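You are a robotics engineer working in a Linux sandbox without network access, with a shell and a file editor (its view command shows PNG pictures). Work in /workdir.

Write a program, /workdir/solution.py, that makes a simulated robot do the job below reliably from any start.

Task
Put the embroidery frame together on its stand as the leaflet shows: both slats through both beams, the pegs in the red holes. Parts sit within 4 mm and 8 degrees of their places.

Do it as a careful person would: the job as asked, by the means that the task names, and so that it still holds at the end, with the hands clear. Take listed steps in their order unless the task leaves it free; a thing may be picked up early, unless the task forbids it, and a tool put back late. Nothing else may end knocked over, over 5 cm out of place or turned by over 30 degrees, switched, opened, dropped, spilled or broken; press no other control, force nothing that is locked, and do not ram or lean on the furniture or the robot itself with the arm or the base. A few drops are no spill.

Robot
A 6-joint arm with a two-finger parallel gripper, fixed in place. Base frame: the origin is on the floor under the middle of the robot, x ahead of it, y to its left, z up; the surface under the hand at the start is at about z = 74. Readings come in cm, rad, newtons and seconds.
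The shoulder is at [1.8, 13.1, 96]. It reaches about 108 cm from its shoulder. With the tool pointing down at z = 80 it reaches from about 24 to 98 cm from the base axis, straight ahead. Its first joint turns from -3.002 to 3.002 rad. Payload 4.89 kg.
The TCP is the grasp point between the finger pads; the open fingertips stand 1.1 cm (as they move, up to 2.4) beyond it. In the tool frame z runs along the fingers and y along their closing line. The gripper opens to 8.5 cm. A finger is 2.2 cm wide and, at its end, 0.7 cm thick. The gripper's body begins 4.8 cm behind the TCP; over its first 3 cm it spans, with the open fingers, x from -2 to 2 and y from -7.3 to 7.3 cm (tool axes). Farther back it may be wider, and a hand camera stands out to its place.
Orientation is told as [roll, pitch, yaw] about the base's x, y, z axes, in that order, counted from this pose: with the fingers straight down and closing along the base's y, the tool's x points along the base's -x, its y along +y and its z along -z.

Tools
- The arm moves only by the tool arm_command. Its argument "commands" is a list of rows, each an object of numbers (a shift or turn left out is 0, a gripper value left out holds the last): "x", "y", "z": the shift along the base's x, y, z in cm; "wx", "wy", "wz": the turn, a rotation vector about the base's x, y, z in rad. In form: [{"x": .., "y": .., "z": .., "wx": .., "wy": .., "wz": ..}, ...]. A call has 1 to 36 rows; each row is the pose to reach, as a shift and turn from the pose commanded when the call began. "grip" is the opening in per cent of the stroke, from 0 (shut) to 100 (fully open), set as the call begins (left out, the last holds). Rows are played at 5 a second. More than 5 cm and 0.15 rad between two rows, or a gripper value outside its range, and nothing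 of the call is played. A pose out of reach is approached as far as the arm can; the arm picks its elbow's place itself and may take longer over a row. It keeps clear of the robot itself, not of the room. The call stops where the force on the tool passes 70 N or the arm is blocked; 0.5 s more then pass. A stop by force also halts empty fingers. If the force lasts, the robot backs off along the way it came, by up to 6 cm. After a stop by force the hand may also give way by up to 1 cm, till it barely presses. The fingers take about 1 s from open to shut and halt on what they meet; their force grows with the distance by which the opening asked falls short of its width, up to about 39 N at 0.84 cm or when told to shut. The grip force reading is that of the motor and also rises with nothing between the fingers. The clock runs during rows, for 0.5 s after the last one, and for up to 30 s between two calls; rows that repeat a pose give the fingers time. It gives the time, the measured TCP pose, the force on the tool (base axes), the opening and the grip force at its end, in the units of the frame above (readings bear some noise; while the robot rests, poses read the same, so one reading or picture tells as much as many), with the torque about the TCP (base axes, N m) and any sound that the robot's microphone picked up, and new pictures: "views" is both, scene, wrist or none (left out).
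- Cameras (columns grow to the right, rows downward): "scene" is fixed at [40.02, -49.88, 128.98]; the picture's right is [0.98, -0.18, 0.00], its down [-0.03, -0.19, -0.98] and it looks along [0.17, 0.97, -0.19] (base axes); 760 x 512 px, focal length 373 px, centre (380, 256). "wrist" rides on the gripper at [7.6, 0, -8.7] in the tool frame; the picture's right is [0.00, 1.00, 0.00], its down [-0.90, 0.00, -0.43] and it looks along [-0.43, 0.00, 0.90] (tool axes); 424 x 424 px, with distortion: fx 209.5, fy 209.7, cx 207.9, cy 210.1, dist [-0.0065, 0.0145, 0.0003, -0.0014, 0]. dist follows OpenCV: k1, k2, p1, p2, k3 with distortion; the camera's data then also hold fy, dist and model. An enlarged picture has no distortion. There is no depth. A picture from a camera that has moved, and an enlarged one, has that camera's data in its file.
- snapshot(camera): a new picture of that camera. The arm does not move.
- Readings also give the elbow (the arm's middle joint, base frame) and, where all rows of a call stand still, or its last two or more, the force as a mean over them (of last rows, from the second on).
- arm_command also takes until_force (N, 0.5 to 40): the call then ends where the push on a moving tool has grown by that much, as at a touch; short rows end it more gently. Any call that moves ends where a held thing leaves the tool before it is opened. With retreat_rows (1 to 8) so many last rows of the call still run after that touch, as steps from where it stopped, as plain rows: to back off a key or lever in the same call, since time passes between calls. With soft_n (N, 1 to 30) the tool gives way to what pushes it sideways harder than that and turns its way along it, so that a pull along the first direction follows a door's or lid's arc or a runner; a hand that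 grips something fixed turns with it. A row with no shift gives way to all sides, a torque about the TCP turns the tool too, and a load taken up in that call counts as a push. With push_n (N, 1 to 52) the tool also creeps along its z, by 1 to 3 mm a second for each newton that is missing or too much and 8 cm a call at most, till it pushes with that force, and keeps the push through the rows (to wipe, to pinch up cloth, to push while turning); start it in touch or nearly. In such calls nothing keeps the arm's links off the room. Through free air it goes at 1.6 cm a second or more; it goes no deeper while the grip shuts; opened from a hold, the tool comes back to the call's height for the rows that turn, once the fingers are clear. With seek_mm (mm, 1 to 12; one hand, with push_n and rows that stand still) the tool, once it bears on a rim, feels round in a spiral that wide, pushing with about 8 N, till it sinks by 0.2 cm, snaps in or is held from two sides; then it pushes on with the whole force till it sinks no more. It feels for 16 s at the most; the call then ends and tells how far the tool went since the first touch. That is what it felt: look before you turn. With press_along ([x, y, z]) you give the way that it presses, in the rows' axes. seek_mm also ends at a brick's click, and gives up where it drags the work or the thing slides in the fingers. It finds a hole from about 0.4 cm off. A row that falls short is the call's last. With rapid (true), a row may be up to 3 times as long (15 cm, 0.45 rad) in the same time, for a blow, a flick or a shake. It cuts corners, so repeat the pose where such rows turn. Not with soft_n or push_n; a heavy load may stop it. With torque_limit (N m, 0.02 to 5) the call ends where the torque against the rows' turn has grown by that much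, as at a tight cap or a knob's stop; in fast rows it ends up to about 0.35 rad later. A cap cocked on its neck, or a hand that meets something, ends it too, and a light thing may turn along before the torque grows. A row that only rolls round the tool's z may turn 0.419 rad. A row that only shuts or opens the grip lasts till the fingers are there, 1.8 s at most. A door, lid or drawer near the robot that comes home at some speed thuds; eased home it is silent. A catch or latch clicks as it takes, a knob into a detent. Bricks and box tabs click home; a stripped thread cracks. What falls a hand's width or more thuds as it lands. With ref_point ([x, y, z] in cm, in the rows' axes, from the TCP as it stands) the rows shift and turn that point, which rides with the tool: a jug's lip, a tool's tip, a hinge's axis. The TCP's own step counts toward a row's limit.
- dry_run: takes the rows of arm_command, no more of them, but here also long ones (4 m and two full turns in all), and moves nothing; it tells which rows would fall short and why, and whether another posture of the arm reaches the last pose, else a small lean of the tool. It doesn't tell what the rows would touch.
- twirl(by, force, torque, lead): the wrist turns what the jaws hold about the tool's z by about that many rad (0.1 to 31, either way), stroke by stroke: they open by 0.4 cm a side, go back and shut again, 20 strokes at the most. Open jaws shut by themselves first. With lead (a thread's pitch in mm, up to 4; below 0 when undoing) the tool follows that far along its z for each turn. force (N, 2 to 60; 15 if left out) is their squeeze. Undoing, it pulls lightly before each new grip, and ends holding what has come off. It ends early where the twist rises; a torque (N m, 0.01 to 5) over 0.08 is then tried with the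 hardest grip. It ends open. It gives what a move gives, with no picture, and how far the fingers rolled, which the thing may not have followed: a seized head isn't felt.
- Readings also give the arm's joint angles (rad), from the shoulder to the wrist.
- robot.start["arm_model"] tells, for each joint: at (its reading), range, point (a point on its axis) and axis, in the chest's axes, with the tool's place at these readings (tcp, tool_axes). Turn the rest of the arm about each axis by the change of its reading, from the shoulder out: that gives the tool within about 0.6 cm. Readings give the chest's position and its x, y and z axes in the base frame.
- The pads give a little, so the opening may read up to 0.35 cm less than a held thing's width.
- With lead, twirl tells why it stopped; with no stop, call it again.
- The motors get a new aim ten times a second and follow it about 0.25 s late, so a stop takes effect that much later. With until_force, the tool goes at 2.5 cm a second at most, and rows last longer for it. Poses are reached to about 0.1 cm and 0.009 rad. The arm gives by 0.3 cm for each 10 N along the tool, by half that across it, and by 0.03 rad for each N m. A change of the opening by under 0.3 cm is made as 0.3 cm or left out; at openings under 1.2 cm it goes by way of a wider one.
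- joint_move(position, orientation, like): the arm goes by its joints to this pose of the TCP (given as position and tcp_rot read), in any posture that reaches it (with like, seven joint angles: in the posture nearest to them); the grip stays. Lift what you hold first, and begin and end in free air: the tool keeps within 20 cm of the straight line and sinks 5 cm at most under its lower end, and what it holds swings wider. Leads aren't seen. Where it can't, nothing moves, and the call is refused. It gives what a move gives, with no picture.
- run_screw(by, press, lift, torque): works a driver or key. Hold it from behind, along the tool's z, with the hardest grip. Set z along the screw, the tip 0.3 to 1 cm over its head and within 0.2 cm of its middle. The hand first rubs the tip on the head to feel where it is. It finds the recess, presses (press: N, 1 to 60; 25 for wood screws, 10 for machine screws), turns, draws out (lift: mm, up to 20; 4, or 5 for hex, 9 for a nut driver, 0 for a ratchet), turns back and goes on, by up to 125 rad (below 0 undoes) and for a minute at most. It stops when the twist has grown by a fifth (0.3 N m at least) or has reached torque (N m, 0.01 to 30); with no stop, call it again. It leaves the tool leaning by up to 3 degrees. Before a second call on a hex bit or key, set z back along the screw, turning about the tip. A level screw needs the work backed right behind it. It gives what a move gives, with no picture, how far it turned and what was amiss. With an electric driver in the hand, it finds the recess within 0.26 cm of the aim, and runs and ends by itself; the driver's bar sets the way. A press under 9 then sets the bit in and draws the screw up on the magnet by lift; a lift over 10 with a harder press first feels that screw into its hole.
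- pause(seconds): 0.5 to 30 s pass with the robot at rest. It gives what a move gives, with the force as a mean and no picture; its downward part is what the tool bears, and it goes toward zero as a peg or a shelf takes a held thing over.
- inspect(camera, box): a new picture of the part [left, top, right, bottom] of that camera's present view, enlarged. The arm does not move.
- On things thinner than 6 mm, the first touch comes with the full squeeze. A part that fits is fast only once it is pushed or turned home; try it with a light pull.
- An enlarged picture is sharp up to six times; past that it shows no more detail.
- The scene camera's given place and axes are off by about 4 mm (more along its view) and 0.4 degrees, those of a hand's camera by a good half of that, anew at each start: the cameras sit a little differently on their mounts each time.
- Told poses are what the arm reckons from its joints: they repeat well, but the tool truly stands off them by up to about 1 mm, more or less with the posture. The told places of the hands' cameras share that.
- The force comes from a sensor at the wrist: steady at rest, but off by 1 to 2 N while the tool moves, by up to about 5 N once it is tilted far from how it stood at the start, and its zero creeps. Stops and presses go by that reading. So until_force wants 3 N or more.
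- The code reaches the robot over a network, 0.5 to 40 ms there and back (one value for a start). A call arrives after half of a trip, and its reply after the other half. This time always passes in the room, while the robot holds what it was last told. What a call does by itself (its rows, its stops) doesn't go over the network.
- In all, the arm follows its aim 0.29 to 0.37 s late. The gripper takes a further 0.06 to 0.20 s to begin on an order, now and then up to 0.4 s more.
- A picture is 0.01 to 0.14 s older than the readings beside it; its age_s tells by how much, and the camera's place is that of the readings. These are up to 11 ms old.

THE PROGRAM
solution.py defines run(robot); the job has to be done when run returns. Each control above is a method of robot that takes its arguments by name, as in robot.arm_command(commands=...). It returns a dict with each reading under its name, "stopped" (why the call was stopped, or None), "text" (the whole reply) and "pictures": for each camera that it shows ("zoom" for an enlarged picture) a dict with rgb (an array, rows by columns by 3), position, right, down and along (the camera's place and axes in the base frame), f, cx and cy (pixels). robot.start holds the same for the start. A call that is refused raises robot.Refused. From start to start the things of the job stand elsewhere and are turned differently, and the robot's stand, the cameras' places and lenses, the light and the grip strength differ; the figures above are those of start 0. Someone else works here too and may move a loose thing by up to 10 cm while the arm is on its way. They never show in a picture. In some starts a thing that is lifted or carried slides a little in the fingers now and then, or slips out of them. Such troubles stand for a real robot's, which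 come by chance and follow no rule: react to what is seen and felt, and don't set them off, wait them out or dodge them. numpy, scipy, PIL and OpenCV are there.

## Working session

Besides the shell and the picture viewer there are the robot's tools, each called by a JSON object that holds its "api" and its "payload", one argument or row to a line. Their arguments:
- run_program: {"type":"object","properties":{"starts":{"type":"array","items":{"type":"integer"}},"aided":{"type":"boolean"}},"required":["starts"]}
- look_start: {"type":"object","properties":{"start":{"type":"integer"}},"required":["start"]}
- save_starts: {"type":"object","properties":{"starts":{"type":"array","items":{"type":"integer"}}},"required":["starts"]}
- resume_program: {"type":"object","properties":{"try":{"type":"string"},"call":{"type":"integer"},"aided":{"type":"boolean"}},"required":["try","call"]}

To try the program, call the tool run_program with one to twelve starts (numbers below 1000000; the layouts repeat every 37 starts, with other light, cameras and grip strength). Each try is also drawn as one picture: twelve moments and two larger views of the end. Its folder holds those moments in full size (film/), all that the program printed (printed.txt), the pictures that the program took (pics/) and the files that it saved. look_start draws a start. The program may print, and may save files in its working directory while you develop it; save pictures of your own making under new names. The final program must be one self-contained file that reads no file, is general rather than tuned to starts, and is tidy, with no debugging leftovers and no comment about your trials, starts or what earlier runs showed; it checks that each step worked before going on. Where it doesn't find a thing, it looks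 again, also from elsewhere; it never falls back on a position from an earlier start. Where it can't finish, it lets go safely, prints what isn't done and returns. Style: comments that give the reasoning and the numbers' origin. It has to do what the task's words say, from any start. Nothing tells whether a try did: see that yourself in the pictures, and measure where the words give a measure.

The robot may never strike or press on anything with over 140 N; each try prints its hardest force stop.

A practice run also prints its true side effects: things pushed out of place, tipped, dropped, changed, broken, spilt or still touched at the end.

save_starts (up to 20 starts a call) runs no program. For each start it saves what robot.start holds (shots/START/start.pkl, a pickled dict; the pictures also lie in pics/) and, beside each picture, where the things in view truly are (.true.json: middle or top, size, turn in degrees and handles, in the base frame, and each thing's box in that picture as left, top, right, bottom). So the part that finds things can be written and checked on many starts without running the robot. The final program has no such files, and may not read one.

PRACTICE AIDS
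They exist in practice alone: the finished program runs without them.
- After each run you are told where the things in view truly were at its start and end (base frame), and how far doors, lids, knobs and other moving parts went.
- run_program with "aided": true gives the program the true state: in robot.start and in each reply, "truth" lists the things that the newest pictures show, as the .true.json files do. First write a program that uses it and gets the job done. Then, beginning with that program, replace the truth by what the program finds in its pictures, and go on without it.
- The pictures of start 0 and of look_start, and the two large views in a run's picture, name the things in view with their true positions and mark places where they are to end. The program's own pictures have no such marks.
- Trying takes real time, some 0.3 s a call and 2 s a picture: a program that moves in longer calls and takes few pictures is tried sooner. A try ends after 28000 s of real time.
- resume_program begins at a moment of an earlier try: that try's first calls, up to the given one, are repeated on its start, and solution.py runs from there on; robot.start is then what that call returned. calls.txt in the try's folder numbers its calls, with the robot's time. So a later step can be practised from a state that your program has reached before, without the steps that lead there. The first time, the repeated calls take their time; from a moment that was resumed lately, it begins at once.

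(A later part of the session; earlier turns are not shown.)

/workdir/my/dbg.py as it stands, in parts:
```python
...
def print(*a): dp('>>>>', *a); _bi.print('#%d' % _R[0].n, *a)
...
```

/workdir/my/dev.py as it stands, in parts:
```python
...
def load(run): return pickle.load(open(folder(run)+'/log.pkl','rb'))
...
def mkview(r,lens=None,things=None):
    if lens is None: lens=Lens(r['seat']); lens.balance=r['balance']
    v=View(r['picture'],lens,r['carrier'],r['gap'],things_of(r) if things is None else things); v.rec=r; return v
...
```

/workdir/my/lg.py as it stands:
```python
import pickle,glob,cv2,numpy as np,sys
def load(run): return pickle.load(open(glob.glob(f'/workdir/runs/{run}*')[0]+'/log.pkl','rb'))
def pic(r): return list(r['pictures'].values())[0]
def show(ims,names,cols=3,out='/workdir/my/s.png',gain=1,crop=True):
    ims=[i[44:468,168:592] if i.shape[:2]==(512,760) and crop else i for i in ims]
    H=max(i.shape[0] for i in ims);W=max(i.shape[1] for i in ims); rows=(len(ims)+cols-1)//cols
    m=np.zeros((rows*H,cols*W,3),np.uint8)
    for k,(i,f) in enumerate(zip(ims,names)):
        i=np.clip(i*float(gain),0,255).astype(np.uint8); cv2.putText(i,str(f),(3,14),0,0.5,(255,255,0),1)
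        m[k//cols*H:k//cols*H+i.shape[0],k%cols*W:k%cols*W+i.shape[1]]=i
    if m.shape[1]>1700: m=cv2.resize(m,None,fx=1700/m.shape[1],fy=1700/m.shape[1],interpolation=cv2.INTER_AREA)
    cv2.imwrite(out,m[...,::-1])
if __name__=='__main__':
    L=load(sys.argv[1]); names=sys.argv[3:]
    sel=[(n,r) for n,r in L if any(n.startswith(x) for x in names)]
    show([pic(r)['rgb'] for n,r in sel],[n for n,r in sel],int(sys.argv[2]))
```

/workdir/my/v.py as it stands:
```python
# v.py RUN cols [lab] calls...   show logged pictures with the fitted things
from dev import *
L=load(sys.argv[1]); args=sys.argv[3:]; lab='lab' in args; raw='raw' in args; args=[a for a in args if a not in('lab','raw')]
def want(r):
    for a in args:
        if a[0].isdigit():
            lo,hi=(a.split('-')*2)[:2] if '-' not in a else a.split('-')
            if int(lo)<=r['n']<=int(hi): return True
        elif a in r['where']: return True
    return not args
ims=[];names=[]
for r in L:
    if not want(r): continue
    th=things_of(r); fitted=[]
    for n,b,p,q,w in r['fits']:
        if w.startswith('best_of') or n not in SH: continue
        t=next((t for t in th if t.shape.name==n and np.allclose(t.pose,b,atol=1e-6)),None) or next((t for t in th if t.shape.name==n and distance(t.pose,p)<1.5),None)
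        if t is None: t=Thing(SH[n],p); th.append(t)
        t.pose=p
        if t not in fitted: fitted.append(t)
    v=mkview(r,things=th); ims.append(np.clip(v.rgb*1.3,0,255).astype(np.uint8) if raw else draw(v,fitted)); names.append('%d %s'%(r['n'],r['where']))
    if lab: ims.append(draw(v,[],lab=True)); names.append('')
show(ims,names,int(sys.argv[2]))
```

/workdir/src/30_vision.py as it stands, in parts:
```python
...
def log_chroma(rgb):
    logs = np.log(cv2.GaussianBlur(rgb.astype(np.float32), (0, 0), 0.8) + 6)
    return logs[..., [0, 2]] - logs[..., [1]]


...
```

```bash
cd /workdir; sed -n '17,200p' runs/013_start6/dbg.txt | grep -v 'found\|picture' | sed 's/<carry_on.*<run//; s/<carry_on//; s/ gap / g/' | cut -c1-175 | head -150
```

```text
 #9 t24 travel<look<calibrate r33 [40.01, 49.57, 106.39] g8.53 F[-0.1, 0.5, 2.0] 
 #11 t28 travel<look<calibrate r16 [42.77, 51.73, 90.39] g8.53 F[-1.1, 0.4, 1.7] 
 #13 t32 travel<look<calibrate r17 [41.49, 55.22, 98.36] g8.53 F[-0.4, -0.9, -1.2] 
 #15 t37 travel<look<calibrate r17 [37.77, 54.95, 90.37] g8.53 F[-0.3, -0.8, -0.5] 
 #17 t41 travel<look<calibrate r16 [36.98, 51.6, 106.39] g8.53 F[-0.3, 0.6, 0.5] 
    fit calibrate beam q0.96 [39.93 52.71 75.55] y44.90 t[-0.  0.] moved [ 0.09 -0.03 -0.  ] [-0.   -0.   -0.11]
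    fit calibrate beam q0.99 [39.93 52.71 75.55] y44.91 t[-0.   -0.01] moved [-0.  0.  0.] [-0.01  0.    0.01]
    fit calibrate beam q0.95 [39.93 52.71 75.55] y44.90 t[-0.  0.] moved [ 0. -0. -0.] [ 0.01 -0.   -0.01]
    fit calibrate beam q0.99 [39.93 52.71 75.55] y44.89 t[ 0.01 -0.02] moved [0. 0. 0.] [-0.02 -0.01 -0.01]
    fit calibrate beam q0.99 [39.93 52.71 75.55] y44.90 t[ 0. -0.] moved [ 0. -0. -0.] [0.02 0.   0.  ]
    fit calibrate beam q0.90 [39.93 52.71 75.55] y44.89 t[0. 0.] moved [-0. -0.  0.] [ 0.  0. -0.]
== seat [-0.11  0.3  -0.36] [0.0007 0.0016 0.0002]
    fit find_fixtures leaflet q0.87 [74.51 50.01 74.  ] y-41.79 t[0. 0.] moved [ 1.05 -0.36  0.  ] [ 0.   -0.    2.21]
    fit find_fixtures stand q0.85 [51.03 35.04 74.  ] y44.89 t[0. 0.] moved [0.05 0.01 0.  ] [ 0.   -0.    0.89]
    fit find_fixtures slat rest q0.81 [72.7 12.  74. ] y123.62 t[-0.  0.] moved [ 0.17  0.25 -0.  ] [ 0.    0.   -0.38]
    fit find_fixtures peg block q0.99 [27.83 66.2  74.  ] y45.14 t[-0.  0.] moved [0.02 0.26 0.  ] [0.   0.   1.14]
 #19 t54 travel<look<check_frame r32 [53.49, 36.9, 102.83] g8.53 F[-1.3, -0.2, -0.2] 
    fit check_frame stand q0.80 [51.08 35.   74.  ] y44.75 t[-0.  0.] moved [ 0.01 -0.07  0.  ] [ 0.    0.   -0.14]
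 #21 t57 travel<look<look_closely r10 [39.53, 65.44, 94.65] g8.53 F[-0.2, -0.4, -0.9] 
    fit look_closely beam q1.00 [39.87 66.16 75.55] y46.17 t[-0.  0.] moved [-0.  0. -0.] [ 0.  0. -0.]
== take beam at [39.87 66.16 75.55] y-133.83 t[ 0. -0.] cost 0.0 along 0.0 fingers [ 0.  0. -1.] g4.6 goal [57.03 28.99 79.55] y44.75 t[-0.  0.]
 #23 t59 travel<take<fill r6 [39.86, 66.16, 85.57] g8.53 F[0.0, 0.2, -0.1] 
    fit measure beam q1.00 [39.93 66.13 75.55] y-133.84 t[ 0. -0.] moved [-0.03  0.06  0.  ] [-0. -0. -0.]
 #25 t63 take<fill r17 [39.95, 66.13, 77.66] g4.65 F[-1.0, 0.4, -0.1] 
    fit measure beam q0.95 [39.98 66.12 75.55] y-133.84 t[ 0. -0.] moved [-0.02  0.04  0.  ] [-0.   -0.   -0.01]
 #27 t65 take<fill r2 [39.94, 66.12, 77.66] g3.01 F[-0.9, 0.4, 0.1] mean force: [-0.91, 0.58, 0.35]
   in hand off [-0.03  0.02  0.02] [-0.11  0.11  0.15]
 #28 t70 rise<travel<lay_beam r23 [39.9, 66.16, 88.18] g3.01 F[-0.3, 0.6, -1.8] 
 #29 t77 travel<lay_beam<fill r28 [57.08, 29.0, 88.11] g3.01 F[-1.2, -0.3, -2.0] 
 #30 t79 bring<lay_beam<fill r7 [57.09, 29.0, 85.12] g3.01 F[-1.2, -0.2, -1.2] 
    fit measure beam q0.99 [57.05 29.03 83.09] y44.41 t[-0.04 -0.3 ] moved [0.03 0.02 0.08] [-0.41 -0.07 -0.12]
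 #32 t81 bring<lay_beam<fill r4 [56.98, 28.8, 83.87] g3.01 F[-0.1, 0.1, -1.7] 
 #33 t83 bring<lay_beam<fill r10 [56.97, 28.82, 82.81] g3.01 F[-0.5, -0.3, -1.5] 
 #34 t85 lay_beam<fill r9 [57.3, 29.24, 82.8] g3.01 F[-2.2, -1.2, -0.6] stopped in row 8: TOUCH
 #35 t88 lay_beam<fill r8 [57.22, 29.09, 82.13] g3.01 F[-0.4, 0.0, -1.6] 
 #36 t90 bring<lay_beam<fill r8 [57.22, 29.07, 81.68] g3.01 F[-1.1, -0.4, -0.6] stopped in row 8: TOUCH
 #37 t91 release<fill r2 [57.21, 29.07, 81.67] g4.03 F[-1.1, -0.6, 0.1] mean force: [-1.08, -0.7, 0.22]
 #38 t94 rise<travel<look r9 [57.24, 29.08, 85.57] g4.03 F[-0.3, -0.7, 0.0] 
 #39 t100 travel<look<check_frame r30 [53.47, 36.94, 102.83] g8.49 F[-0.7, -0.2, 0.1] 
    fit check_frame stand q0.80 [51.13 35.01 74.  ] y44.65 t[-0. -0.] moved [ 0.04 -0.02  0.  ] [-0.    0.   -0.09]
    fit check_frame beam q0.90 [57.18 29.11 79.55] y44.57 t[-0.  0.] moved [ 0.16  0.   -0.  ] [ 0.   -0.   -0.08]
 #41 t103 travel<look<look_closely r8 [41.54, 55.31, 94.42] g8.49 F[-1.3, -1.6, -1.2] 
    fit look_closely beam q0.99 [39.95 52.71 75.55] y44.90 t[-0.  0.] moved [-0. -0.  0.] [0. 0. 0.]
== take beam at [39.95 52.71 75.55] y-135.10 t[ 0. -0.] cost 0.8 along -3.0 fingers [ 0.  0. -1.] g4.6 goal [45.19 41.02 79.55] y-135.35 t[0. 0.]
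 #43 t106 travel<take<fill r7 [42.08, 54.83, 85.57] g8.49 F[-0.7, -0.7, 0.5] 
    fit measure beam q0.96 [39.96 52.69 75.55] y-135.08 t[ 0. -0.] moved [0.01 0.02 0.  ] [ 0.   -0.    0.02]
 #45 t110 take<fill r17 [42.08, 54.83, 77.65] g4.59 F[-0.5, -0.1, 0.7] 
    fit measure beam q0.95 [39.98 52.67 75.55] y-135.08 t[ 0. -0.] moved [0.   0.02 0.  ] [-0. -0. -0.]
 #47 t112 take<fill r2 [42.08, 54.83, 77.66] g3.01 F[-0.4, 0.2, 0.8] mean force: [-0.62, 0.02, 0.92]
   in hand off [0.02 0.05 0.02] [ 0.17 -0.11 -0.06]
 #48 t117 rise<travel<lay_beam r23 [42.09, 54.8, 88.13] g3.01 F[-0.5, 0.4, -1.2] 
 #49 t119 travel<lay_beam<fill r5 [47.27, 43.19, 88.11] g3.01 F[0.0, -0.2, -1.1] 
 #50 t121 bring<lay_beam<fill r7 [47.27, 43.21, 85.15] g3.01 F[-0.2, -0.3, -0.6] 
    fit measure beam q0.97 [45.16 41.08 83.12] y-135.55 t[-0.12  0.03] moved [-0.01  0.01  0.09] [ 0.09 -0.06 -0.01]
 #52 t123 bring<lay_beam<fill r4 [47.39, 43.24, 84.01] g3.01 F[-0.8, 0.5, -1.2] 
 #53 t126 bring<lay_beam<fill r10 [47.44, 43.25, 83.03] g3.01 F[-0.4, -0.6, -1.1] 
 #54 t128 lay_beam<fill r9 [47.04, 42.91, 83.01] g3.01 F[1.4, 0.4, -1.9] stopped in row 8: TOUCH
 #55 t130 lay_beam<fill r9 [47.17, 43.07, 82.19] g3.01 F[-0.7, 0.0, -1.4] 
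 #56 t132 bring<lay_beam<fill r8 [47.19, 43.06, 81.66] g3.01 F[-0.9, -0.5, 0.3] stopped in row 8: TOUCH
 #57 t134 release<fill r2 [47.18, 43.05, 81.66] g4.03 F[-0.9, 0.0, -0.4] mean force: [-1.02, -0.07, -0.25]
 #58 t136 rise<travel<look r9 [47.17, 43.06, 85.57] g4.03 F[-0.7, 0.0, -0.2] 
 #59 t138 travel<look<check_frame r7 [53.54, 36.92, 102.9] g8.53 F[-1.0, -0.8, -0.5] 
    fit check_frame stand q0.53 [51.17 34.96 74.  ] y44.48 t[-0. -0.] moved [-0.   -0.06  0.  ] [-0.    0.   -0.17]
    fit check_frame beam q0.86 [57.18 29.09 79.55] y44.50 t[-0.  0.] moved [0.18 0.05 0.  ] [0.   0.   0.01]
    fit check_frame beam q0.93 [45.05 41.06 79.55] y44.57 t[-0. -0.] moved [-0.09  0.18  0.  ] [-0.    0.    0.08]
 #61 t145 travel<look<look_closely r10 [72.64, 10.33, 95.16] g8.53 F[-1.6, -0.6, 0.0] 
    fit look_closely slat q0.99 [69.56  9.76 76.3 ] y-56.51 t[-0. -0.] moved [ 0.04 -0.07  0.  ] [-0.    0.    0.05]
== take slat at [69.56  9.76 76.3 ] y123.49 t[0. 0.] cost 1.1 along -12.4 fingers [ 0.  0. -1.] g4.2 goal [45.34 29.4  79.55] y135.38 t[0. 0.]
 #63 t149 travel<take<fill r15 [76.4, -0.6, 85.59] g8.53 F[0.0, -0.1, -0.1] 
    fit measure slat q1.00 [69.52  9.75 76.3 ] y123.45 t[0. 0.] moved [0.01 0.04 0.  ] [-0.   -0.   -0.04]
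 #65 t153 take<fill r17 [76.36, -0.57, 77.83] g4.25 F[-1.3, 0.1, 0.4] 
    fit measure slat q1.00 [69.5   9.75 76.3 ] y123.52 t[-0.  0.] moved [0.01 0.02 0.  ] [-0.    0.    0.07]
 #67 t155 take<fill r2 [76.36, -0.58, 77.85] g2.60 F[-1.3, 0.2, 0.5] mean force: [-1.33, 0.12, 0.62]
   in hand off [-0.    0.04 -0.07] [-0.11  0.11  0.13]
 #68 t160 rise<travel<thread_slat r20 [76.35, -0.61, 86.91] g2.60 F[-0.6, 0.4, -0.5] 
 #69 t161 travel<thread_slat<fill r3 [72.52, 2.55, 86.88] g2.60 F[0.2, -0.4, -0.9] 
 #70 t164 bring<thread_slat<fill r13 [72.56, 2.53, 81.15] g2.60 F[-0.4, -0.3, -0.6] 
    fit measure slat q1.00 [63.72 11.23 79.66] y135.16 t[0.27 0.16] moved [0.   0.01 0.06] [-0.07 -0.27 -0.16]
 #72 t166 bring<thread_slat<fill r2 [72.57, 2.62, 81.13] g2.60 F[-0.5, -0.3, -0.5] 
 #73 t167 bring<thread_slat<fill r2 [72.55, 2.52, 81.0] g2.60 F[-0.5, -0.3, -0.9] 
 #74 t170 bring<thread_slat<fill r15 [70.22, 4.83, 80.95] g2.60 F[-1.0, -0.3, -0.9] 
 #75 t177 bring<thread_slat<fill r29 [60.55, 14.45, 81.09] g2.60 F[-0.5, -1.0, 0.1] 
 #76 t178 bring<thread_slat<fill r2 [60.54, 14.52, 81.07] g2.60 F[-0.8, -1.2, 0.1] 
 #77 t182 bring<thread_slat<fill r15 [58.32, 16.75, 81.01] g2.60 F[-1.0, -0.6, 0.0] 
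 #78 t185 bring<thread_slat<fill r13 [54.21, 20.75, 81.08] g2.60 F[-0.2, -0.2, 0.2] 
    fit measure slat q0.99 [45.59 29.17 79.68] y135.38 t[0.58 0.12] moved [-0.35 -0.03  0.14] [ 0.02 -0.55 -0.12]
 #80 t187 bring<thread_slat<fill r4 [53.95, 21.02, 81.07] g2.60 F[-0.3, -0.3, 0.2] 
 #81 t188 release<fill r2 [53.95, 21.02, 81.07] g3.63 F[-0.4, -0.2, 0.0] mean force: [-0.42, -0.32, -0.21]
 #82 t191 rise<travel<look r11 [53.96, 20.99, 85.64] g3.63 F[-0.6, -0.5, -0.7] 
 #83 t195 travel<look<check_frame r17 [53.51, 36.91, 102.89] g8.53 F[-0.9, -0.1, -0.7] 
    fit check_frame stand q0.58 [51.13 35.   74.  ] y44.65 t[-0. -0.] moved [-0.    0.05  0.  ] [-0.    0.    0.17]
    fit check_frame beam q0.92 [57.1  29.08 79.55] y44.62 t[-0. -0.] moved [0.09 0.04 0.  ] [ 0.    0.   -0.03]
    fit check_frame beam q0.93 [45.02 41.07 79.55] y44.63 t[-0. -0.] moved [-0.08  0.17  0.  ] [-0.    0.   -0.02]
    fit check_frame slat q0.92 [45.33 29.5  79.55] y135.41 t[0. 0.] moved [ 0.06 -0.11 -0.  ] [ 0.   -0.    0.18]
 #85 t200 travel<look<look_closely r10 [72.58, 10.25, 95.2] g8.53 F[0.1, -0.4, -0.1] 
 #87 t202 travel<look<look_closely r2 [72.49, 10.28, 95.21] g8.53 F[0.0, 0.0, -0.2] 
 #89 t203 travel<look<look_closely r4 [79.25, 14.81, 95.16] g8.53 F[-0.9, -0.9, -0.1] 
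    fit look_closely slat q1.00 [76.19 14.21 76.3 ] y-56.50 t[-0.  0.] moved [-0.04 -0.03  0.  ] [-0.    0.    0.08]
== take slat at [76.19 14.21 76.3 ] y123.50 t[ 0. -0.] cost 1.4 along -12.4 fingers [ 0.  0. -1.] g4.2 goal [56.82 40.77 79.55] y-44.78 t[0. 0.]
 #91 t208 travel<take<fill r15 [83.07, 3.9, 85.55] g8.53 F[-0.6, -0.6, -0.3] 
    fit measure slat q0.99 [76.18 14.19 76.3 ] y123.55 t[ 0. -0.] moved [-0.01  0.02 -0.  ] [ 0.   -0.    0.05]
 #93 t212 take<fill r17 [83.06, 3.87, 77.8] g4.19 F[-1.0, -0.1, 0.6] 
    fit measure slat q1.00 [76.19 14.14 76.3 ] y123.51 t[ 0. -0.] moved [-0.05  0.02 -0.  ] [ 0.   -0.   -0.04]
 #95 t214 take<fill r2 [83.06, 3.88, 77.81] g2.60 F[-0.8, 0.1, 0.7] mean force: [-0.78, -0.05, 0.57]
   in hand off [-0.05  0.06  0.02] [-0.23 -0.11  0.01]
 #96 t219 rise<travel<thread_slat r20 [83.01, 3.89, 86.9] g2.60 F[0.6, 0.2, -1.1] 
 #97 t225 travel<thread_slat<fill r29 [29.71, 67.61, 86.95] g2.60 F[-0.2, -0.1, -0.5] 
 #98 t229 bring<thread_slat<fill r13 [29.7, 67.53, 81.04] g2.60 F[-0.3, 0.3, -0.3] 
    fit measure slat q1.00 [38.52 58.88 79.5 ] y-44.74 t[-0.03  0.25] moved [ 0.01 -0.01  0.03] [ 0.2  -0.25 -0.02]
 #100 t230 bring<thread_slat<fill r2 [29.71, 67.54, 81.05] g2.60 F[-0.3, 0.2, -0.1] 
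 #101 t231 bring<thread_slat<fill r2 [29.71, 67.65, 81.12] g2.60 F[-0.2, 0.3, -0.9] 
 #102 t235 bring<thread_slat<fill r15 [31.98, 65.37, 81.09] g2.60 F[-0.3, -0.1, -0.2] 
 #103 t241 bring<thread_slat<fill r29 [41.67, 55.71, 81.09] g2.60 F[-0.7, -0.1, -0.1] 
 #104 t242 bring<thread_slat<fill r2 [41.67, 55.71, 81.08] g2.60 F[-0.7, 0.0, -0.1] 
 #105 t246 bring<thread_slat<fill r15 [43.92, 53.43, 81.08] g2.60 F[-0.7, 0.0, -0.1] 
 #106 t249 bring<thread_slat<fill r13 [48.02, 49.44, 81.06] g2.60 F[-0.5, -0.6, -0.1] 
    fit measure slat q1.00 [56.83 40.78 79.56] y-44.81 t[0.16 0.41] moved [-0.   -0.02  0.02] [ 0.04 -0.08 -0.07]
 #108 t251 bring<thread_slat<fill r2 [48.01, 49.44, 81.06] g2.60 F[-0.2, -0.7, 0.0] 
 #109 t252 release<fill r2 [48.01, 49.44, 81.06] g3.63 F[-0.2, -0.3, -0.1] mean force: [-0.3, -0.52, -0.1]
 #110 t255 rise<travel<look r11 [48.02, 49.43, 85.6] g3.63 F[-0.8, -0.2, 0.1] 
 #111 t260 travel<look<check_frame r19 [53.57, 36.93, 102.85] g8.53 F[0.0, -0.7, -1.3] 
    fit check_frame stand q0.57 [51.11 34.96 74.  ] y44.60 t[-0. -0.] moved [-0.04 -0.01  0.  ] [-0.   -0.   -0.05]
    fit check_frame beam q0.87 [57.16 29.07 79.55] y44.45 t[-0. -0.] moved [0.18 0.01 0.  ] [ 0.    0.   -0.15]
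    fit check_frame beam q0.90 [45.12 41.1  79.55] y44.39 t[-0. -0.] moved [0.05 0.13 0.  ] [-0.    0.   -0.21]
    fit check_frame slat q0.89 [45.39 29.54 79.55] y135.20 t[0. 0.] moved [ 0.06 -0.11 -0.  ] [ 0.   -0.    0.17]
    fit check_frame slat q0.96 [56.79 40.81 79.55] y135.05 t[ 0. -0.] moved [ 0.13  0.06 -0.  ] [-0.   -0.    0.02]
 #113 t265 travel<look<look_closely r14 [14.03, 59.41, 89.56] g8.53 F[0.1, -0.6, -1.3] 
    fit look_closely peg q0.99 [13.72 56.41 74.7 ] y142.90 t[ 0. -0.] moved [ 0.  0. -0.] [-0. -0. -0.]
== take peg at [13.72 56.41 74.7 ] y142.90 t[0. 0.] cost 1.1 along -2.0 fingers [ 0.77  0.   -0.64] g3.0 goal [49.79 25.17 79.95] y148.02 t[-90.   0.]
 #115 t272 travel<take<fill r28 [16.1, 54.53, 86.03] g8.53 F[0.0, 1.5, 1.9] 
    fit measure peg q0.86 [13.76 56.35 74.7 ] y142.52 t[ 0. -0.] moved [-0.07  0.02 -0.  ] [-0.    0.   -0.38]
 #117 t276 take<fill r20 [16.17, 54.55, 76.54] g3.07 F[0.1, 1.3, 2.6] 
    fit measure peg q0.74 [13.76 56.35 74.7 ] y142.08 t[ 0. -0.] moved [ 0.01  0.   -0.  ] [-0.   -0.   -0.44]
 #119 t278 take<fill r2 [16.17, 54.55, 76.54] g1.40 F[-0.1, 1.5, 2.3] mean force: [0.0, 1.47, 2.43]
   in hand off [-0.04  0.04  0.02] [ 0.07  0.02 -0.59]
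 #120 t283 rise<travel<set_peg r22 [16.16, 54.49, 87.03] g1.40 F[0.2, 0.6, 1.9] 
 #121 t289 travel<set_peg<fill r26 [48.86, 26.84, 89.12] g1.40 F[-1.3, 0.0, -0.6] 
 #122 t292 bring<set_peg<fill r9 [48.88, 26.83, 85.5] g1.40 F[-1.0, 0.2, -0.9] 
    fit measure peg q0.77 [49.75 25.22 82.49] y-169.51 t[-89.38   0.59] moved [ 0. -0. -0.] [-0.    0.    0.42]
```

```bash
cd /workdir && ls -la --time-style=full-iso runs/012_start6 runs/013_start6 | cut -c30- | grep -v total; ls -la --time-style=full-iso runs/013_start6/pics | sed -n '4p;20p;$p'; sed -n '/#122 /,$p' runs/013_start6/dbg.txt | grep -v 'found\|picture\|find_fix\|survey\|check_frame [bs]' | sed 's/<carry_on.*<run//; s/<carry_on//; s/ gap / g/' | cut -c1-175 | head -70; cd my; python v.py 013 4 114 116 118 123 128-133 152-161
```

```text
4096 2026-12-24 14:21:57.337399309 +0000 .
4096 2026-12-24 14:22:36.469397552 +0000 ..
 625 1970-01-01 00:00:00.000000000 +0000 calls.txt
8518 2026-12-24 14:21:49.369399667 +0000 dbg.txt
4096 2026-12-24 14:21:57.329399310 +0000 film
8001 1970-01-01 00:00:00.000000000 +0000 film.png
0353 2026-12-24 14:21:49.381399667 +0000 log.pkl
4096 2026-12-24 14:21:44.152681394 +0000 pics
 293 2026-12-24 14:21:49.369399667 +0000 printed.txt
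6921 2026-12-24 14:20:40.254743507 +0000 solution.py



 4096 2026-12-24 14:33:06.921369239 +0000 .
 4096 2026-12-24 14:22:36.469397552 +0000 ..
 5172 1970-01-01 00:00:00.000000000 +0000 calls.txt
36085 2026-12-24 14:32:41.014034661 +0000 dbg.txt
 4096 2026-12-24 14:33:06.905369240 +0000 film
44381 1970-01-01 00:00:00.000000000 +0000 film.png
71219 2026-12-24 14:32:41.081370400 +0000 log.pkl
 4096 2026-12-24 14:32:15.845751702 +0000 pics
  271 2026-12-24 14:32:41.014034661 +0000 printed.txt
76921 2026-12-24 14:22:36.478636503 +0000 solution.py
-rw-r--r-- 1 agent agent    193 1970-01-01 00:00:00.000000000 +0000 000_scene.json
-rw-r--r-- 1 agent agent    192 1970-01-01 00:00:00.000000000 +0000 017_zoom.json
-rw-r--r-- 1 agent agent 195393 1970-01-01 00:00:00.000000000 +0000 267_zoom.png
 #122 t292 bring<set_peg<fill r9 [48.88, 26.83, 85.5] g1.40 F[-1.0, 0.2, -0.9] 
    fit measure peg q0.77 [49.75 25.22 82.49] y-169.51 t[-89.38   0.59] moved [ 0. -0. -0.] [-0.    0.    0.42]
 #124 t293 bring<set_peg<fill r2 [48.91, 26.84, 85.12] g1.40 F[-0.9, -1.2, -1.1] 
 #125 t298 bring<set_peg<fill r21 [48.88, 26.84, 82.91] g1.40 F[-1.2, -0.1, -0.2] stopped in row 21: TOUCH
 #126 t299 release<fill r2 [48.88, 26.85, 82.91] g2.45 F[-1.6, -0.3, -0.9] mean force: [-1.51, -0.31, -0.82]
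 #127 t302 rise<travel<look r8 [48.87, 26.86, 86.04] g2.45 F[-1.8, -0.2, -1.3] 
 #128 t307 travel<look<check_frame r22 [53.58, 36.87, 102.89] g8.53 F[-1.1, -0.7, -0.1] 
    fit check_frame peg q0.41 [49.8  25.3  79.95] y132.71 t[-90.  -0.] moved [-0.   -0.08  0.04] [-0. -0. -0.]
 #130 t311 travel<look<check_frame r17 [49.9, 37.83, 102.86] g8.53 F[-0.7, 0.0, -0.9] 
    fit check_frame peg q0.40 [49.78 25.3  79.95] y136.25 t[-90.   0.] moved [-0.   -0.06  0.05] [ 0. -0. -0.]
 #132 t318 travel<look<check_frame r30 [53.64, 33.12, 102.85] g8.53 F[-0.4, 0.5, 1.1] 
    fit check_frame peg q0.38 [49.84 25.3  79.95] y133.55 t[-90.  -0.] moved [-0.   -0.11  0.02] [-0. -0. -0.]
>>>> Looking again, for a peg does not sit in its place.
 #142 t340 travel<look<check_frame r13 [53.46, 36.9, 102.83] g8.53 F[-0.6, -1.0, -0.7] 
 #144 t345 travel<look<look_closely r16 [23.3, 76.94, 89.9] g8.53 F[-0.3, -0.8, -0.7] 
    fit look_closely peg q0.99 [23.31 76.81 74.7 ] y140.59 t[0. 0.] moved [ 0. -0. -0.] [ 0.   -0.   -0.01]
== take peg at [23.31 76.81 74.7 ] y140.59 t[0. 0.] cost 1.5 along -2.0 fingers [ 0.77  0.   -0.64] g3.0 goal [49.75 25.21 79.95] y146.25 t[-90.   0.]
 #146 t352 travel<take<fill r27 [25.65, 74.87, 86.03] g8.53 F[-0.5, 1.3, 1.4] 
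    fit measure peg q0.82 [23.33 76.8  74.7 ] y140.34 t[-0. -0.] moved [-0.02 -0.   -0.  ] [-0.    0.   -0.25]
 #148 t357 take<fill r20 [25.69, 74.85, 76.54] g3.01 F[0.3, 1.9, 2.4] 
    fit measure peg q0.69 [23.35 76.73 74.7 ] y139.91 t[-0. -0.] moved [-0.06  0.04 -0.  ] [ 0.   -0.   -0.43]
 #150 t358 take<fill r2 [25.68, 74.85, 76.53] g1.40 F[0.4, 1.9, 2.2] mean force: [0.39, 1.79, 2.42]
   in hand off [-0.04  0.04  0.05] [ 0.15 -0.21 -0.49]
 #151 t363 rise<travel<set_peg r22 [25.67, 74.85, 87.04] g1.40 F[0.5, 1.3, 1.3] 
 #152 t370 travel<set_peg<fill r27 [48.52, 26.56, 89.1] g1.40 F[-1.4, -0.3, -0.7] 
 #153 t371 bring<set_peg<fill r9 [48.55, 26.6, 87.5] g1.40 F[-2.0, -0.9, 1.4] stopped in row 6: TOUCH
    fit measure peg q0.70 [49.8  25.26 84.38] y-89.56 t[-89.81   0.13] moved [ 0.13  0.   -0.  ] [ 0.   -0.   -0.12]
 #155 t372 bring<set_peg<fill r6 [48.56, 26.55, 87.49] g1.40 F[-1.4, -0.2, 0.6] stopped in row 3: TOUCH
 #156 t374 bring<set_peg<fill r36 [48.51, 26.57, 87.49] g1.40 F[-1.2, -0.1, 0.6] stopped in row 4: TOUCH
    fit measure peg q0.69 [49.77 25.23 84.39] y-104.82 t[-89.62   0.33] moved [-0.01 -0.01 -0.  ] [ 0.   -0.    0.29]
    fit pin_to_hole slat q0.96 [45.32 29.61 79.55] y135.18 t[ 0. -0.] moved [ 0.05  0.01 -0.  ] [-0. -0.  0.]
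 #158 t375 set_peg<fill r2 [48.5, 26.58, 87.96] g1.40 F[-1.4, 0.2, -1.4] 
 #159 t378 bring<set_peg<fill r14 [44.52, 30.44, 85.16] g1.40 F[-1.1, -0.4, -1.5] 
 #160 t381 bring<set_peg<fill r21 [44.56, 30.44, 84.5] g1.40 F[-1.2, -0.4, 0.2] stopped in row 9: TOUCH
    fit measure peg q0.44 [45.81 29.08 81.38] y41.38 t[-87.39  -2.6 ] moved [ 0.02  0.03 -0.  ] [-0.   -0.   -2.93]
>>>> Looking again, for the peg is not where it was.
 #162 t384 rise<let_go r11 [44.53, 30.43, 89.14] g1.40 F[-1.3, -1.1, -1.3] 
 #163 t392 travel<lay_by<let_go r35 [25.55, 46.91, 87.02] g1.40 F[-1.3, 0.9, 0.7] 
 #164 t397 bring<lay_by<let_go r21 [25.56, 46.98, 77.33] g1.40 F[-1.3, 0.6, 1.1] 
 #165 t399 bring<lay_by<let_go r9 [25.54, 46.95, 76.47] g1.40 F[-0.8, 0.5, 3.0] 
 #166 t400 release<lay_by<let_go r2 [25.54, 46.97, 76.35] g2.45 F[-1.2, 0.9, 0.4] mean force: [-1.02, 0.73, 1.1]
 #167 t402 let_go r2 [25.54, 46.97, 76.35] g2.45 F[-1.0, 0.7, 0.6] mean force: [-1.07, 0.79, 0.52]
 #168 t406 rise<let_go r21 [25.54, 46.97, 85.99] g2.45 F[-1.7, 0.7, 0.0] 
 #177 t429 travel<look<check_frame r12 [53.46, 36.92, 102.86] g8.53 F[-1.2, -1.2, -0.8] 
 #179 t434 travel<look<look_closely r9 [29.72, 49.63, 89.56] g8.53 F[-0.7, -0.4, -1.3] 
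    fit look_closely peg q0.99 [28.58 46.85 74.7 ] y-4.26 t[0. 0.] moved [-0. -0. -0.] [ 0. -0.  0.]
== take peg at [28.58 46.85 74.7 ] y-4.26 t[ 0. -0.] cost 1.6 along -2.0 fingers [ 0.77  0.   -0.64] g3.0 goal [49.72 25.22 79.95] y145.97 t[-90.   0.]
 #181 t440 travel<take<fill r27 [25.52, 47.08, 86.0] g8.53 F[-0.6, 0.5, 0.7] 
    fit measure peg q0.85 [28.52 46.8  74.7 ] y-4.15 t[0. 0.] moved [-0.06 -0.05 -0.  ] [ 0.   -0.    0.11]
 #183 t445 take<fill r20 [25.45, 46.99, 76.52] g3.01 F[-0.8, 1.2, 0.4] 
    fit measure peg q0.75 [28.51 46.83 74.7 ] y-3.75 t[-0.  0.] moved [-0.01  0.03 -0.  ] [0.   0.   0.41]
 #185 t447 take<fill r2 [25.44, 46.99, 76.52] g1.36 F[-0.9, 1.0, 0.4] mean force: [-0.76, 1.14, 0.41]
   in hand off [0.03 0.08 0.05] [ 0.33 -0.1   0.46]
 #186 t452 rise<travel<set_peg r22 [25.46, 47.01, 86.96] g1.36 F[-1.3, 0.1, 0.2] 
 #187 t460 travel<set_peg<fill r35 [48.41, 26.54, 89.14] g1.36 F[-1.3, 0.0, -1.6] 
 #188 t462 bring<set_peg<fill r9 [48.47, 26.57, 87.59] g1.36 F[-1.8, -0.5, 0.6] stopped in row 6: TOUCH
    fit measure peg q0.76 [49.79 25.28 84.49] y30.90 t[-87.89  -2.04] moved [ 0.04 -0.07 -0.  ] [ 0.   -0.   -2.37]
 #190 t463 bring<set_peg<fill r6 [48.47, 26.57, 87.58] g1.36 F[-2.5, 0.5, 0.6] stopped in row 3: TOUCH
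 #191 t464 bring<set_peg<fill r36 [48.43, 26.58, 87.6] g1.36 F[-1.7, -0.6, 0.7] stopped in row 4: TOUCH
    fit measure peg q0.66 [49.72 25.29 84.37] y-128.37 t[-89.31   0.68] moved [ 0.12 -0.01 -0.  ] [ 0.   -0.    2.07]
    fit pin_to_hole slat q0.92 [45.31 29.63 79.55] y135.19 t[ 0. -0.] moved [ 0.04 -0.02 -0.  ] [-0. -0.  0.]
 #193 t465 set_peg<fill r2 [48.38, 26.54, 88.05] g1.36 F[-1.3, -0.8, -1.8] 
 #194 t469 bring<set_peg<fill r14 [44.52, 30.23, 85.26] g1.36 F[-0.9, -0.6, -0.8] 
 #195 t471 bring<set_peg<fill r21 [44.55, 30.23, 84.58] g1.36 F[-1.3, -0.9, 0.1] stopped in row 9: TOUCH
    fit measure peg q0.46 [45.86 28.96 81.31] y-124.48 t[-89.6    0.39] moved [ 0.03 -0.   -0.  ] [-0.   -0.    0.15]
>>>> Looking again, for the peg is not where it was.
 #197 t474 rise<let_go r11 [44.51, 30.18, 89.32] g1.36 F[-1.1, -0.3, -0.9] 
 #198 t482 travel<lay_by<let_go r35 [25.48, 47.07, 87.0] g1.36 F[-1.1, 0.9, 0.3] 
 #199 t487 bring<lay_by<let_go r21 [25.49, 47.04, 77.29] g1.36 F[-2.0, 0.5, 0.7] 
 #200 t489 bring<lay_by<let_go r9 [25.48, 47.06, 76.63] g1.36 F[-1.4, 0.4, 1.2] stopped in row 9: TOUCH
```

View /workdir/my/s.png

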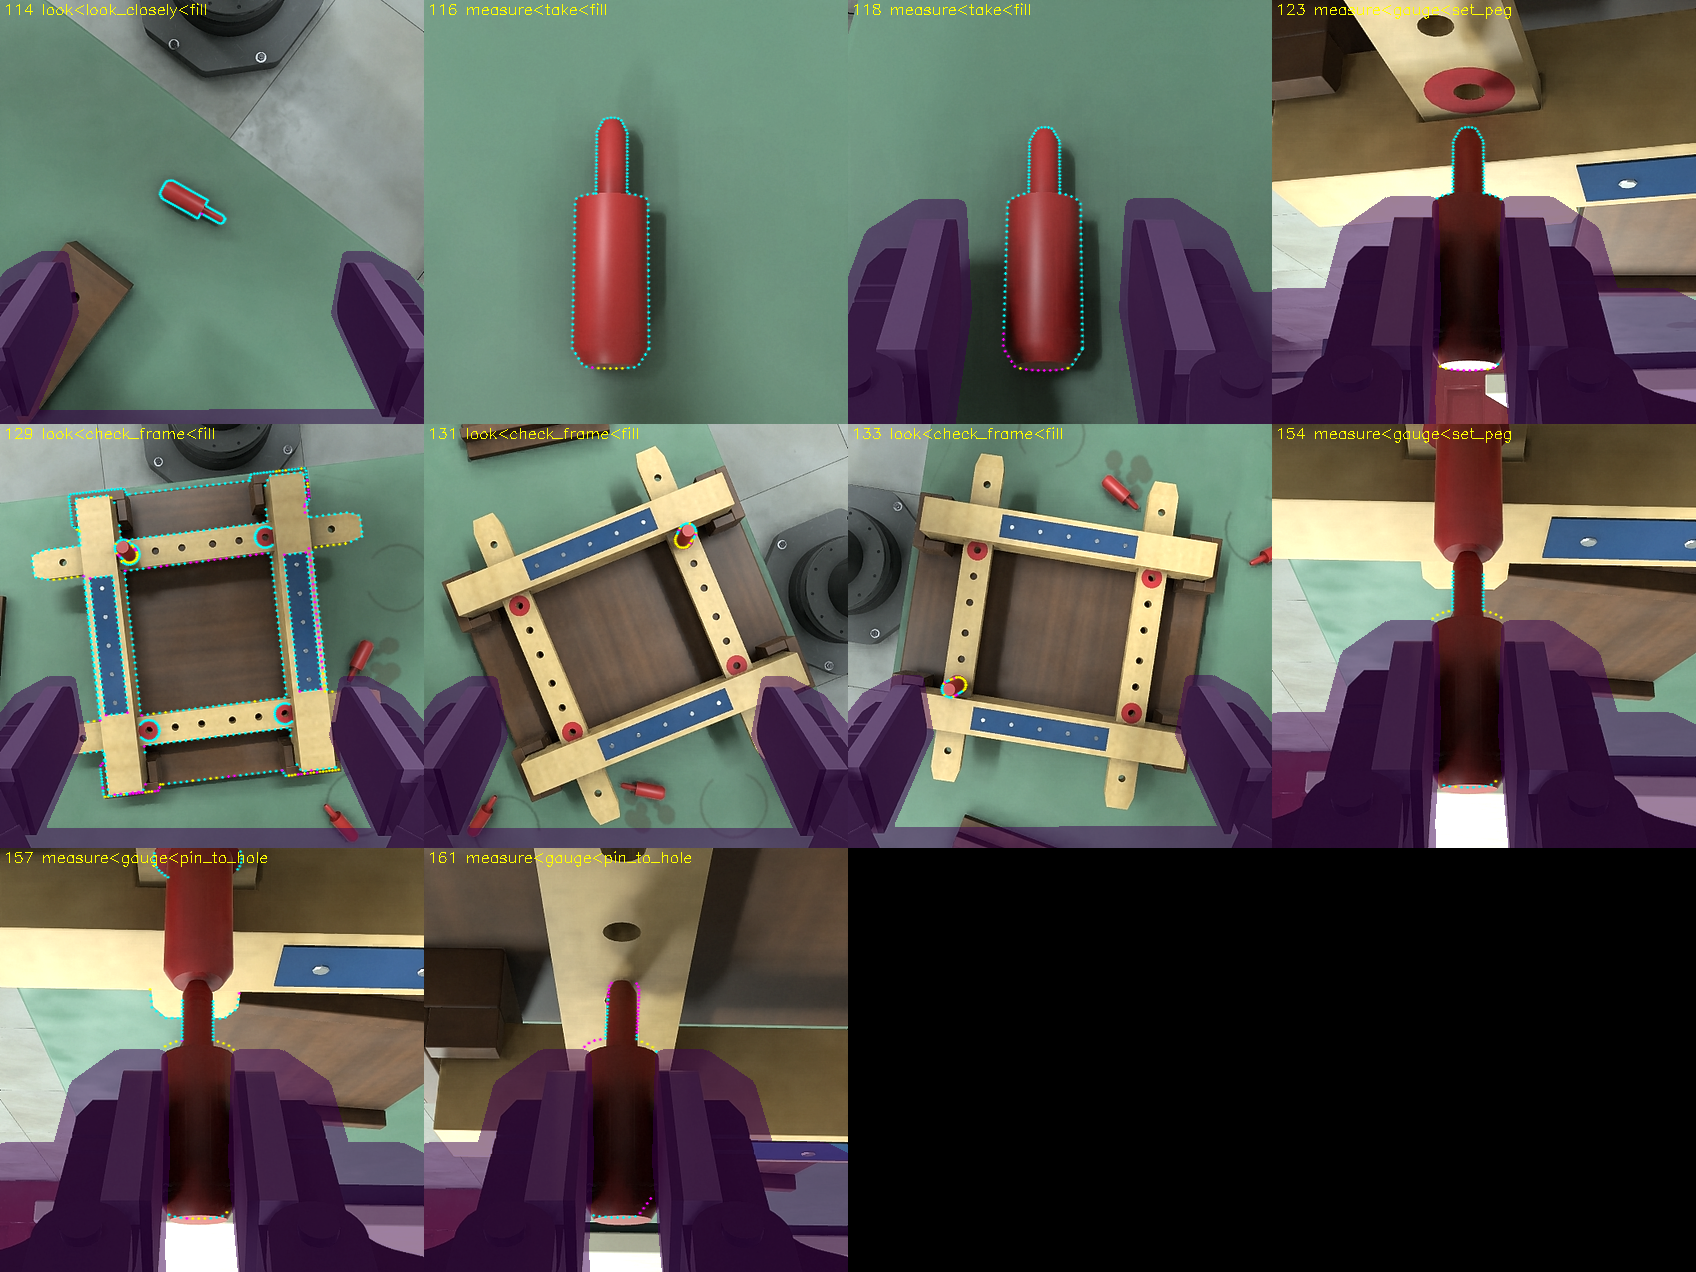

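```bash
cd /workdir/my; python v.py 013 4 lab 118 123 161 129
```

```text
(no output)
```

View /workdir/my/s.png

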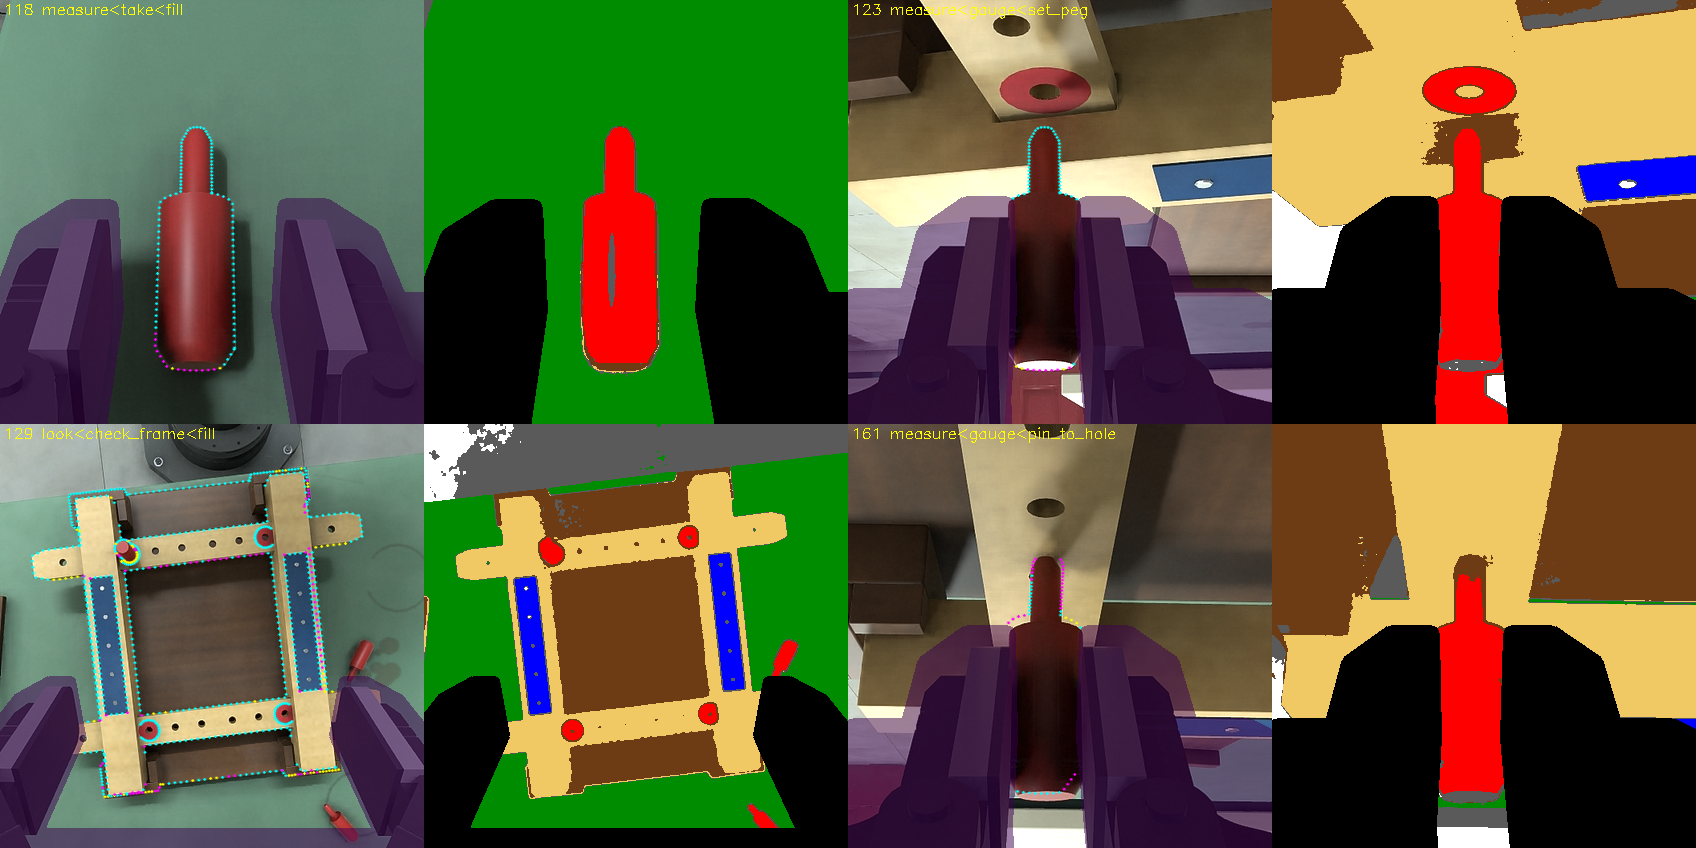

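```bash
cd /workdir/my; cat > t6.py <<'E'
from dev import *
L={r['n']:r for r in load('013')}
def pr(n,pts):
    v=mkview(L[n]); c=log_chroma(v.rgb)-v.lens.balance[0]
    print(n,' | '.join('%s h%.0f s%.2f'%(v.rgb[y,x].astype(int),np.degrees(np.arctan2(c[y,x,1],c[y,x,0])),np.linalg.norm(c[y,x])) for x,y in pts))
pr(161,[(198,y) for y in (128,134,138,144,152,170)]); pr(161,[(x,170) for x in (180,185,188,192,206,210,213,218)])
pr(161,[(60,120),(330,100),(40,200),(330,260)])
pr(123,[(170,130),(225,130),(196,120),(196,131),(300,60),(100,100),(20,50),(350,250),(196,75)])
pr(129,[(200,200),(150,150),(260,330),(130,90)])
E
python t6.py
```

```text
161 [96 82 57] h-57 s0.37 | [52 24 15] h-26 s0.81 | [54 24 15] h-25 s0.83 | [53 23 14] h-25 s0.86 | [56 22 13] h-23 s0.92 | [57 21 14] h-18 s0.95
161 [166 150 113] h-58 s0.29 | [76 29 20] h-16 s0.90 | [73 26 19] h-14 s0.99 | [67 24 17] h-15 s0.96 | [58 18 11] h-18 s1.07 | [61 24 14] h-26 s0.94 | [140 118  89] h-50 s0.36 | [162 146 105] h-63 s0.33
161 [29 20 13] h-41 s0.47 | [57 47 38] h-37 s0.28 | [83 69 57] h-36 s0.29 | [83 68 41] h-61 s0.50
123 [79 59 36] h-53 s0.54 | [79 58 36] h-50 s0.53 | [82 54 34] h-41 s0.57 | [68 21 13] h-17 s1.10 | [57 47 28] h-63 s0.49 | [78 64 40] h-59 s0.47 | [42 30 21] h-39 s0.45 | [134 121 107] h-33 s0.18 | [129  49  51] h3 s0.95
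129 [66 54 45] h-33 s0.27 | [30 23 17] h-40 s0.35 | [75 60 48] h-37 s0.31 | [45 37 32] h-31 s0.24
```

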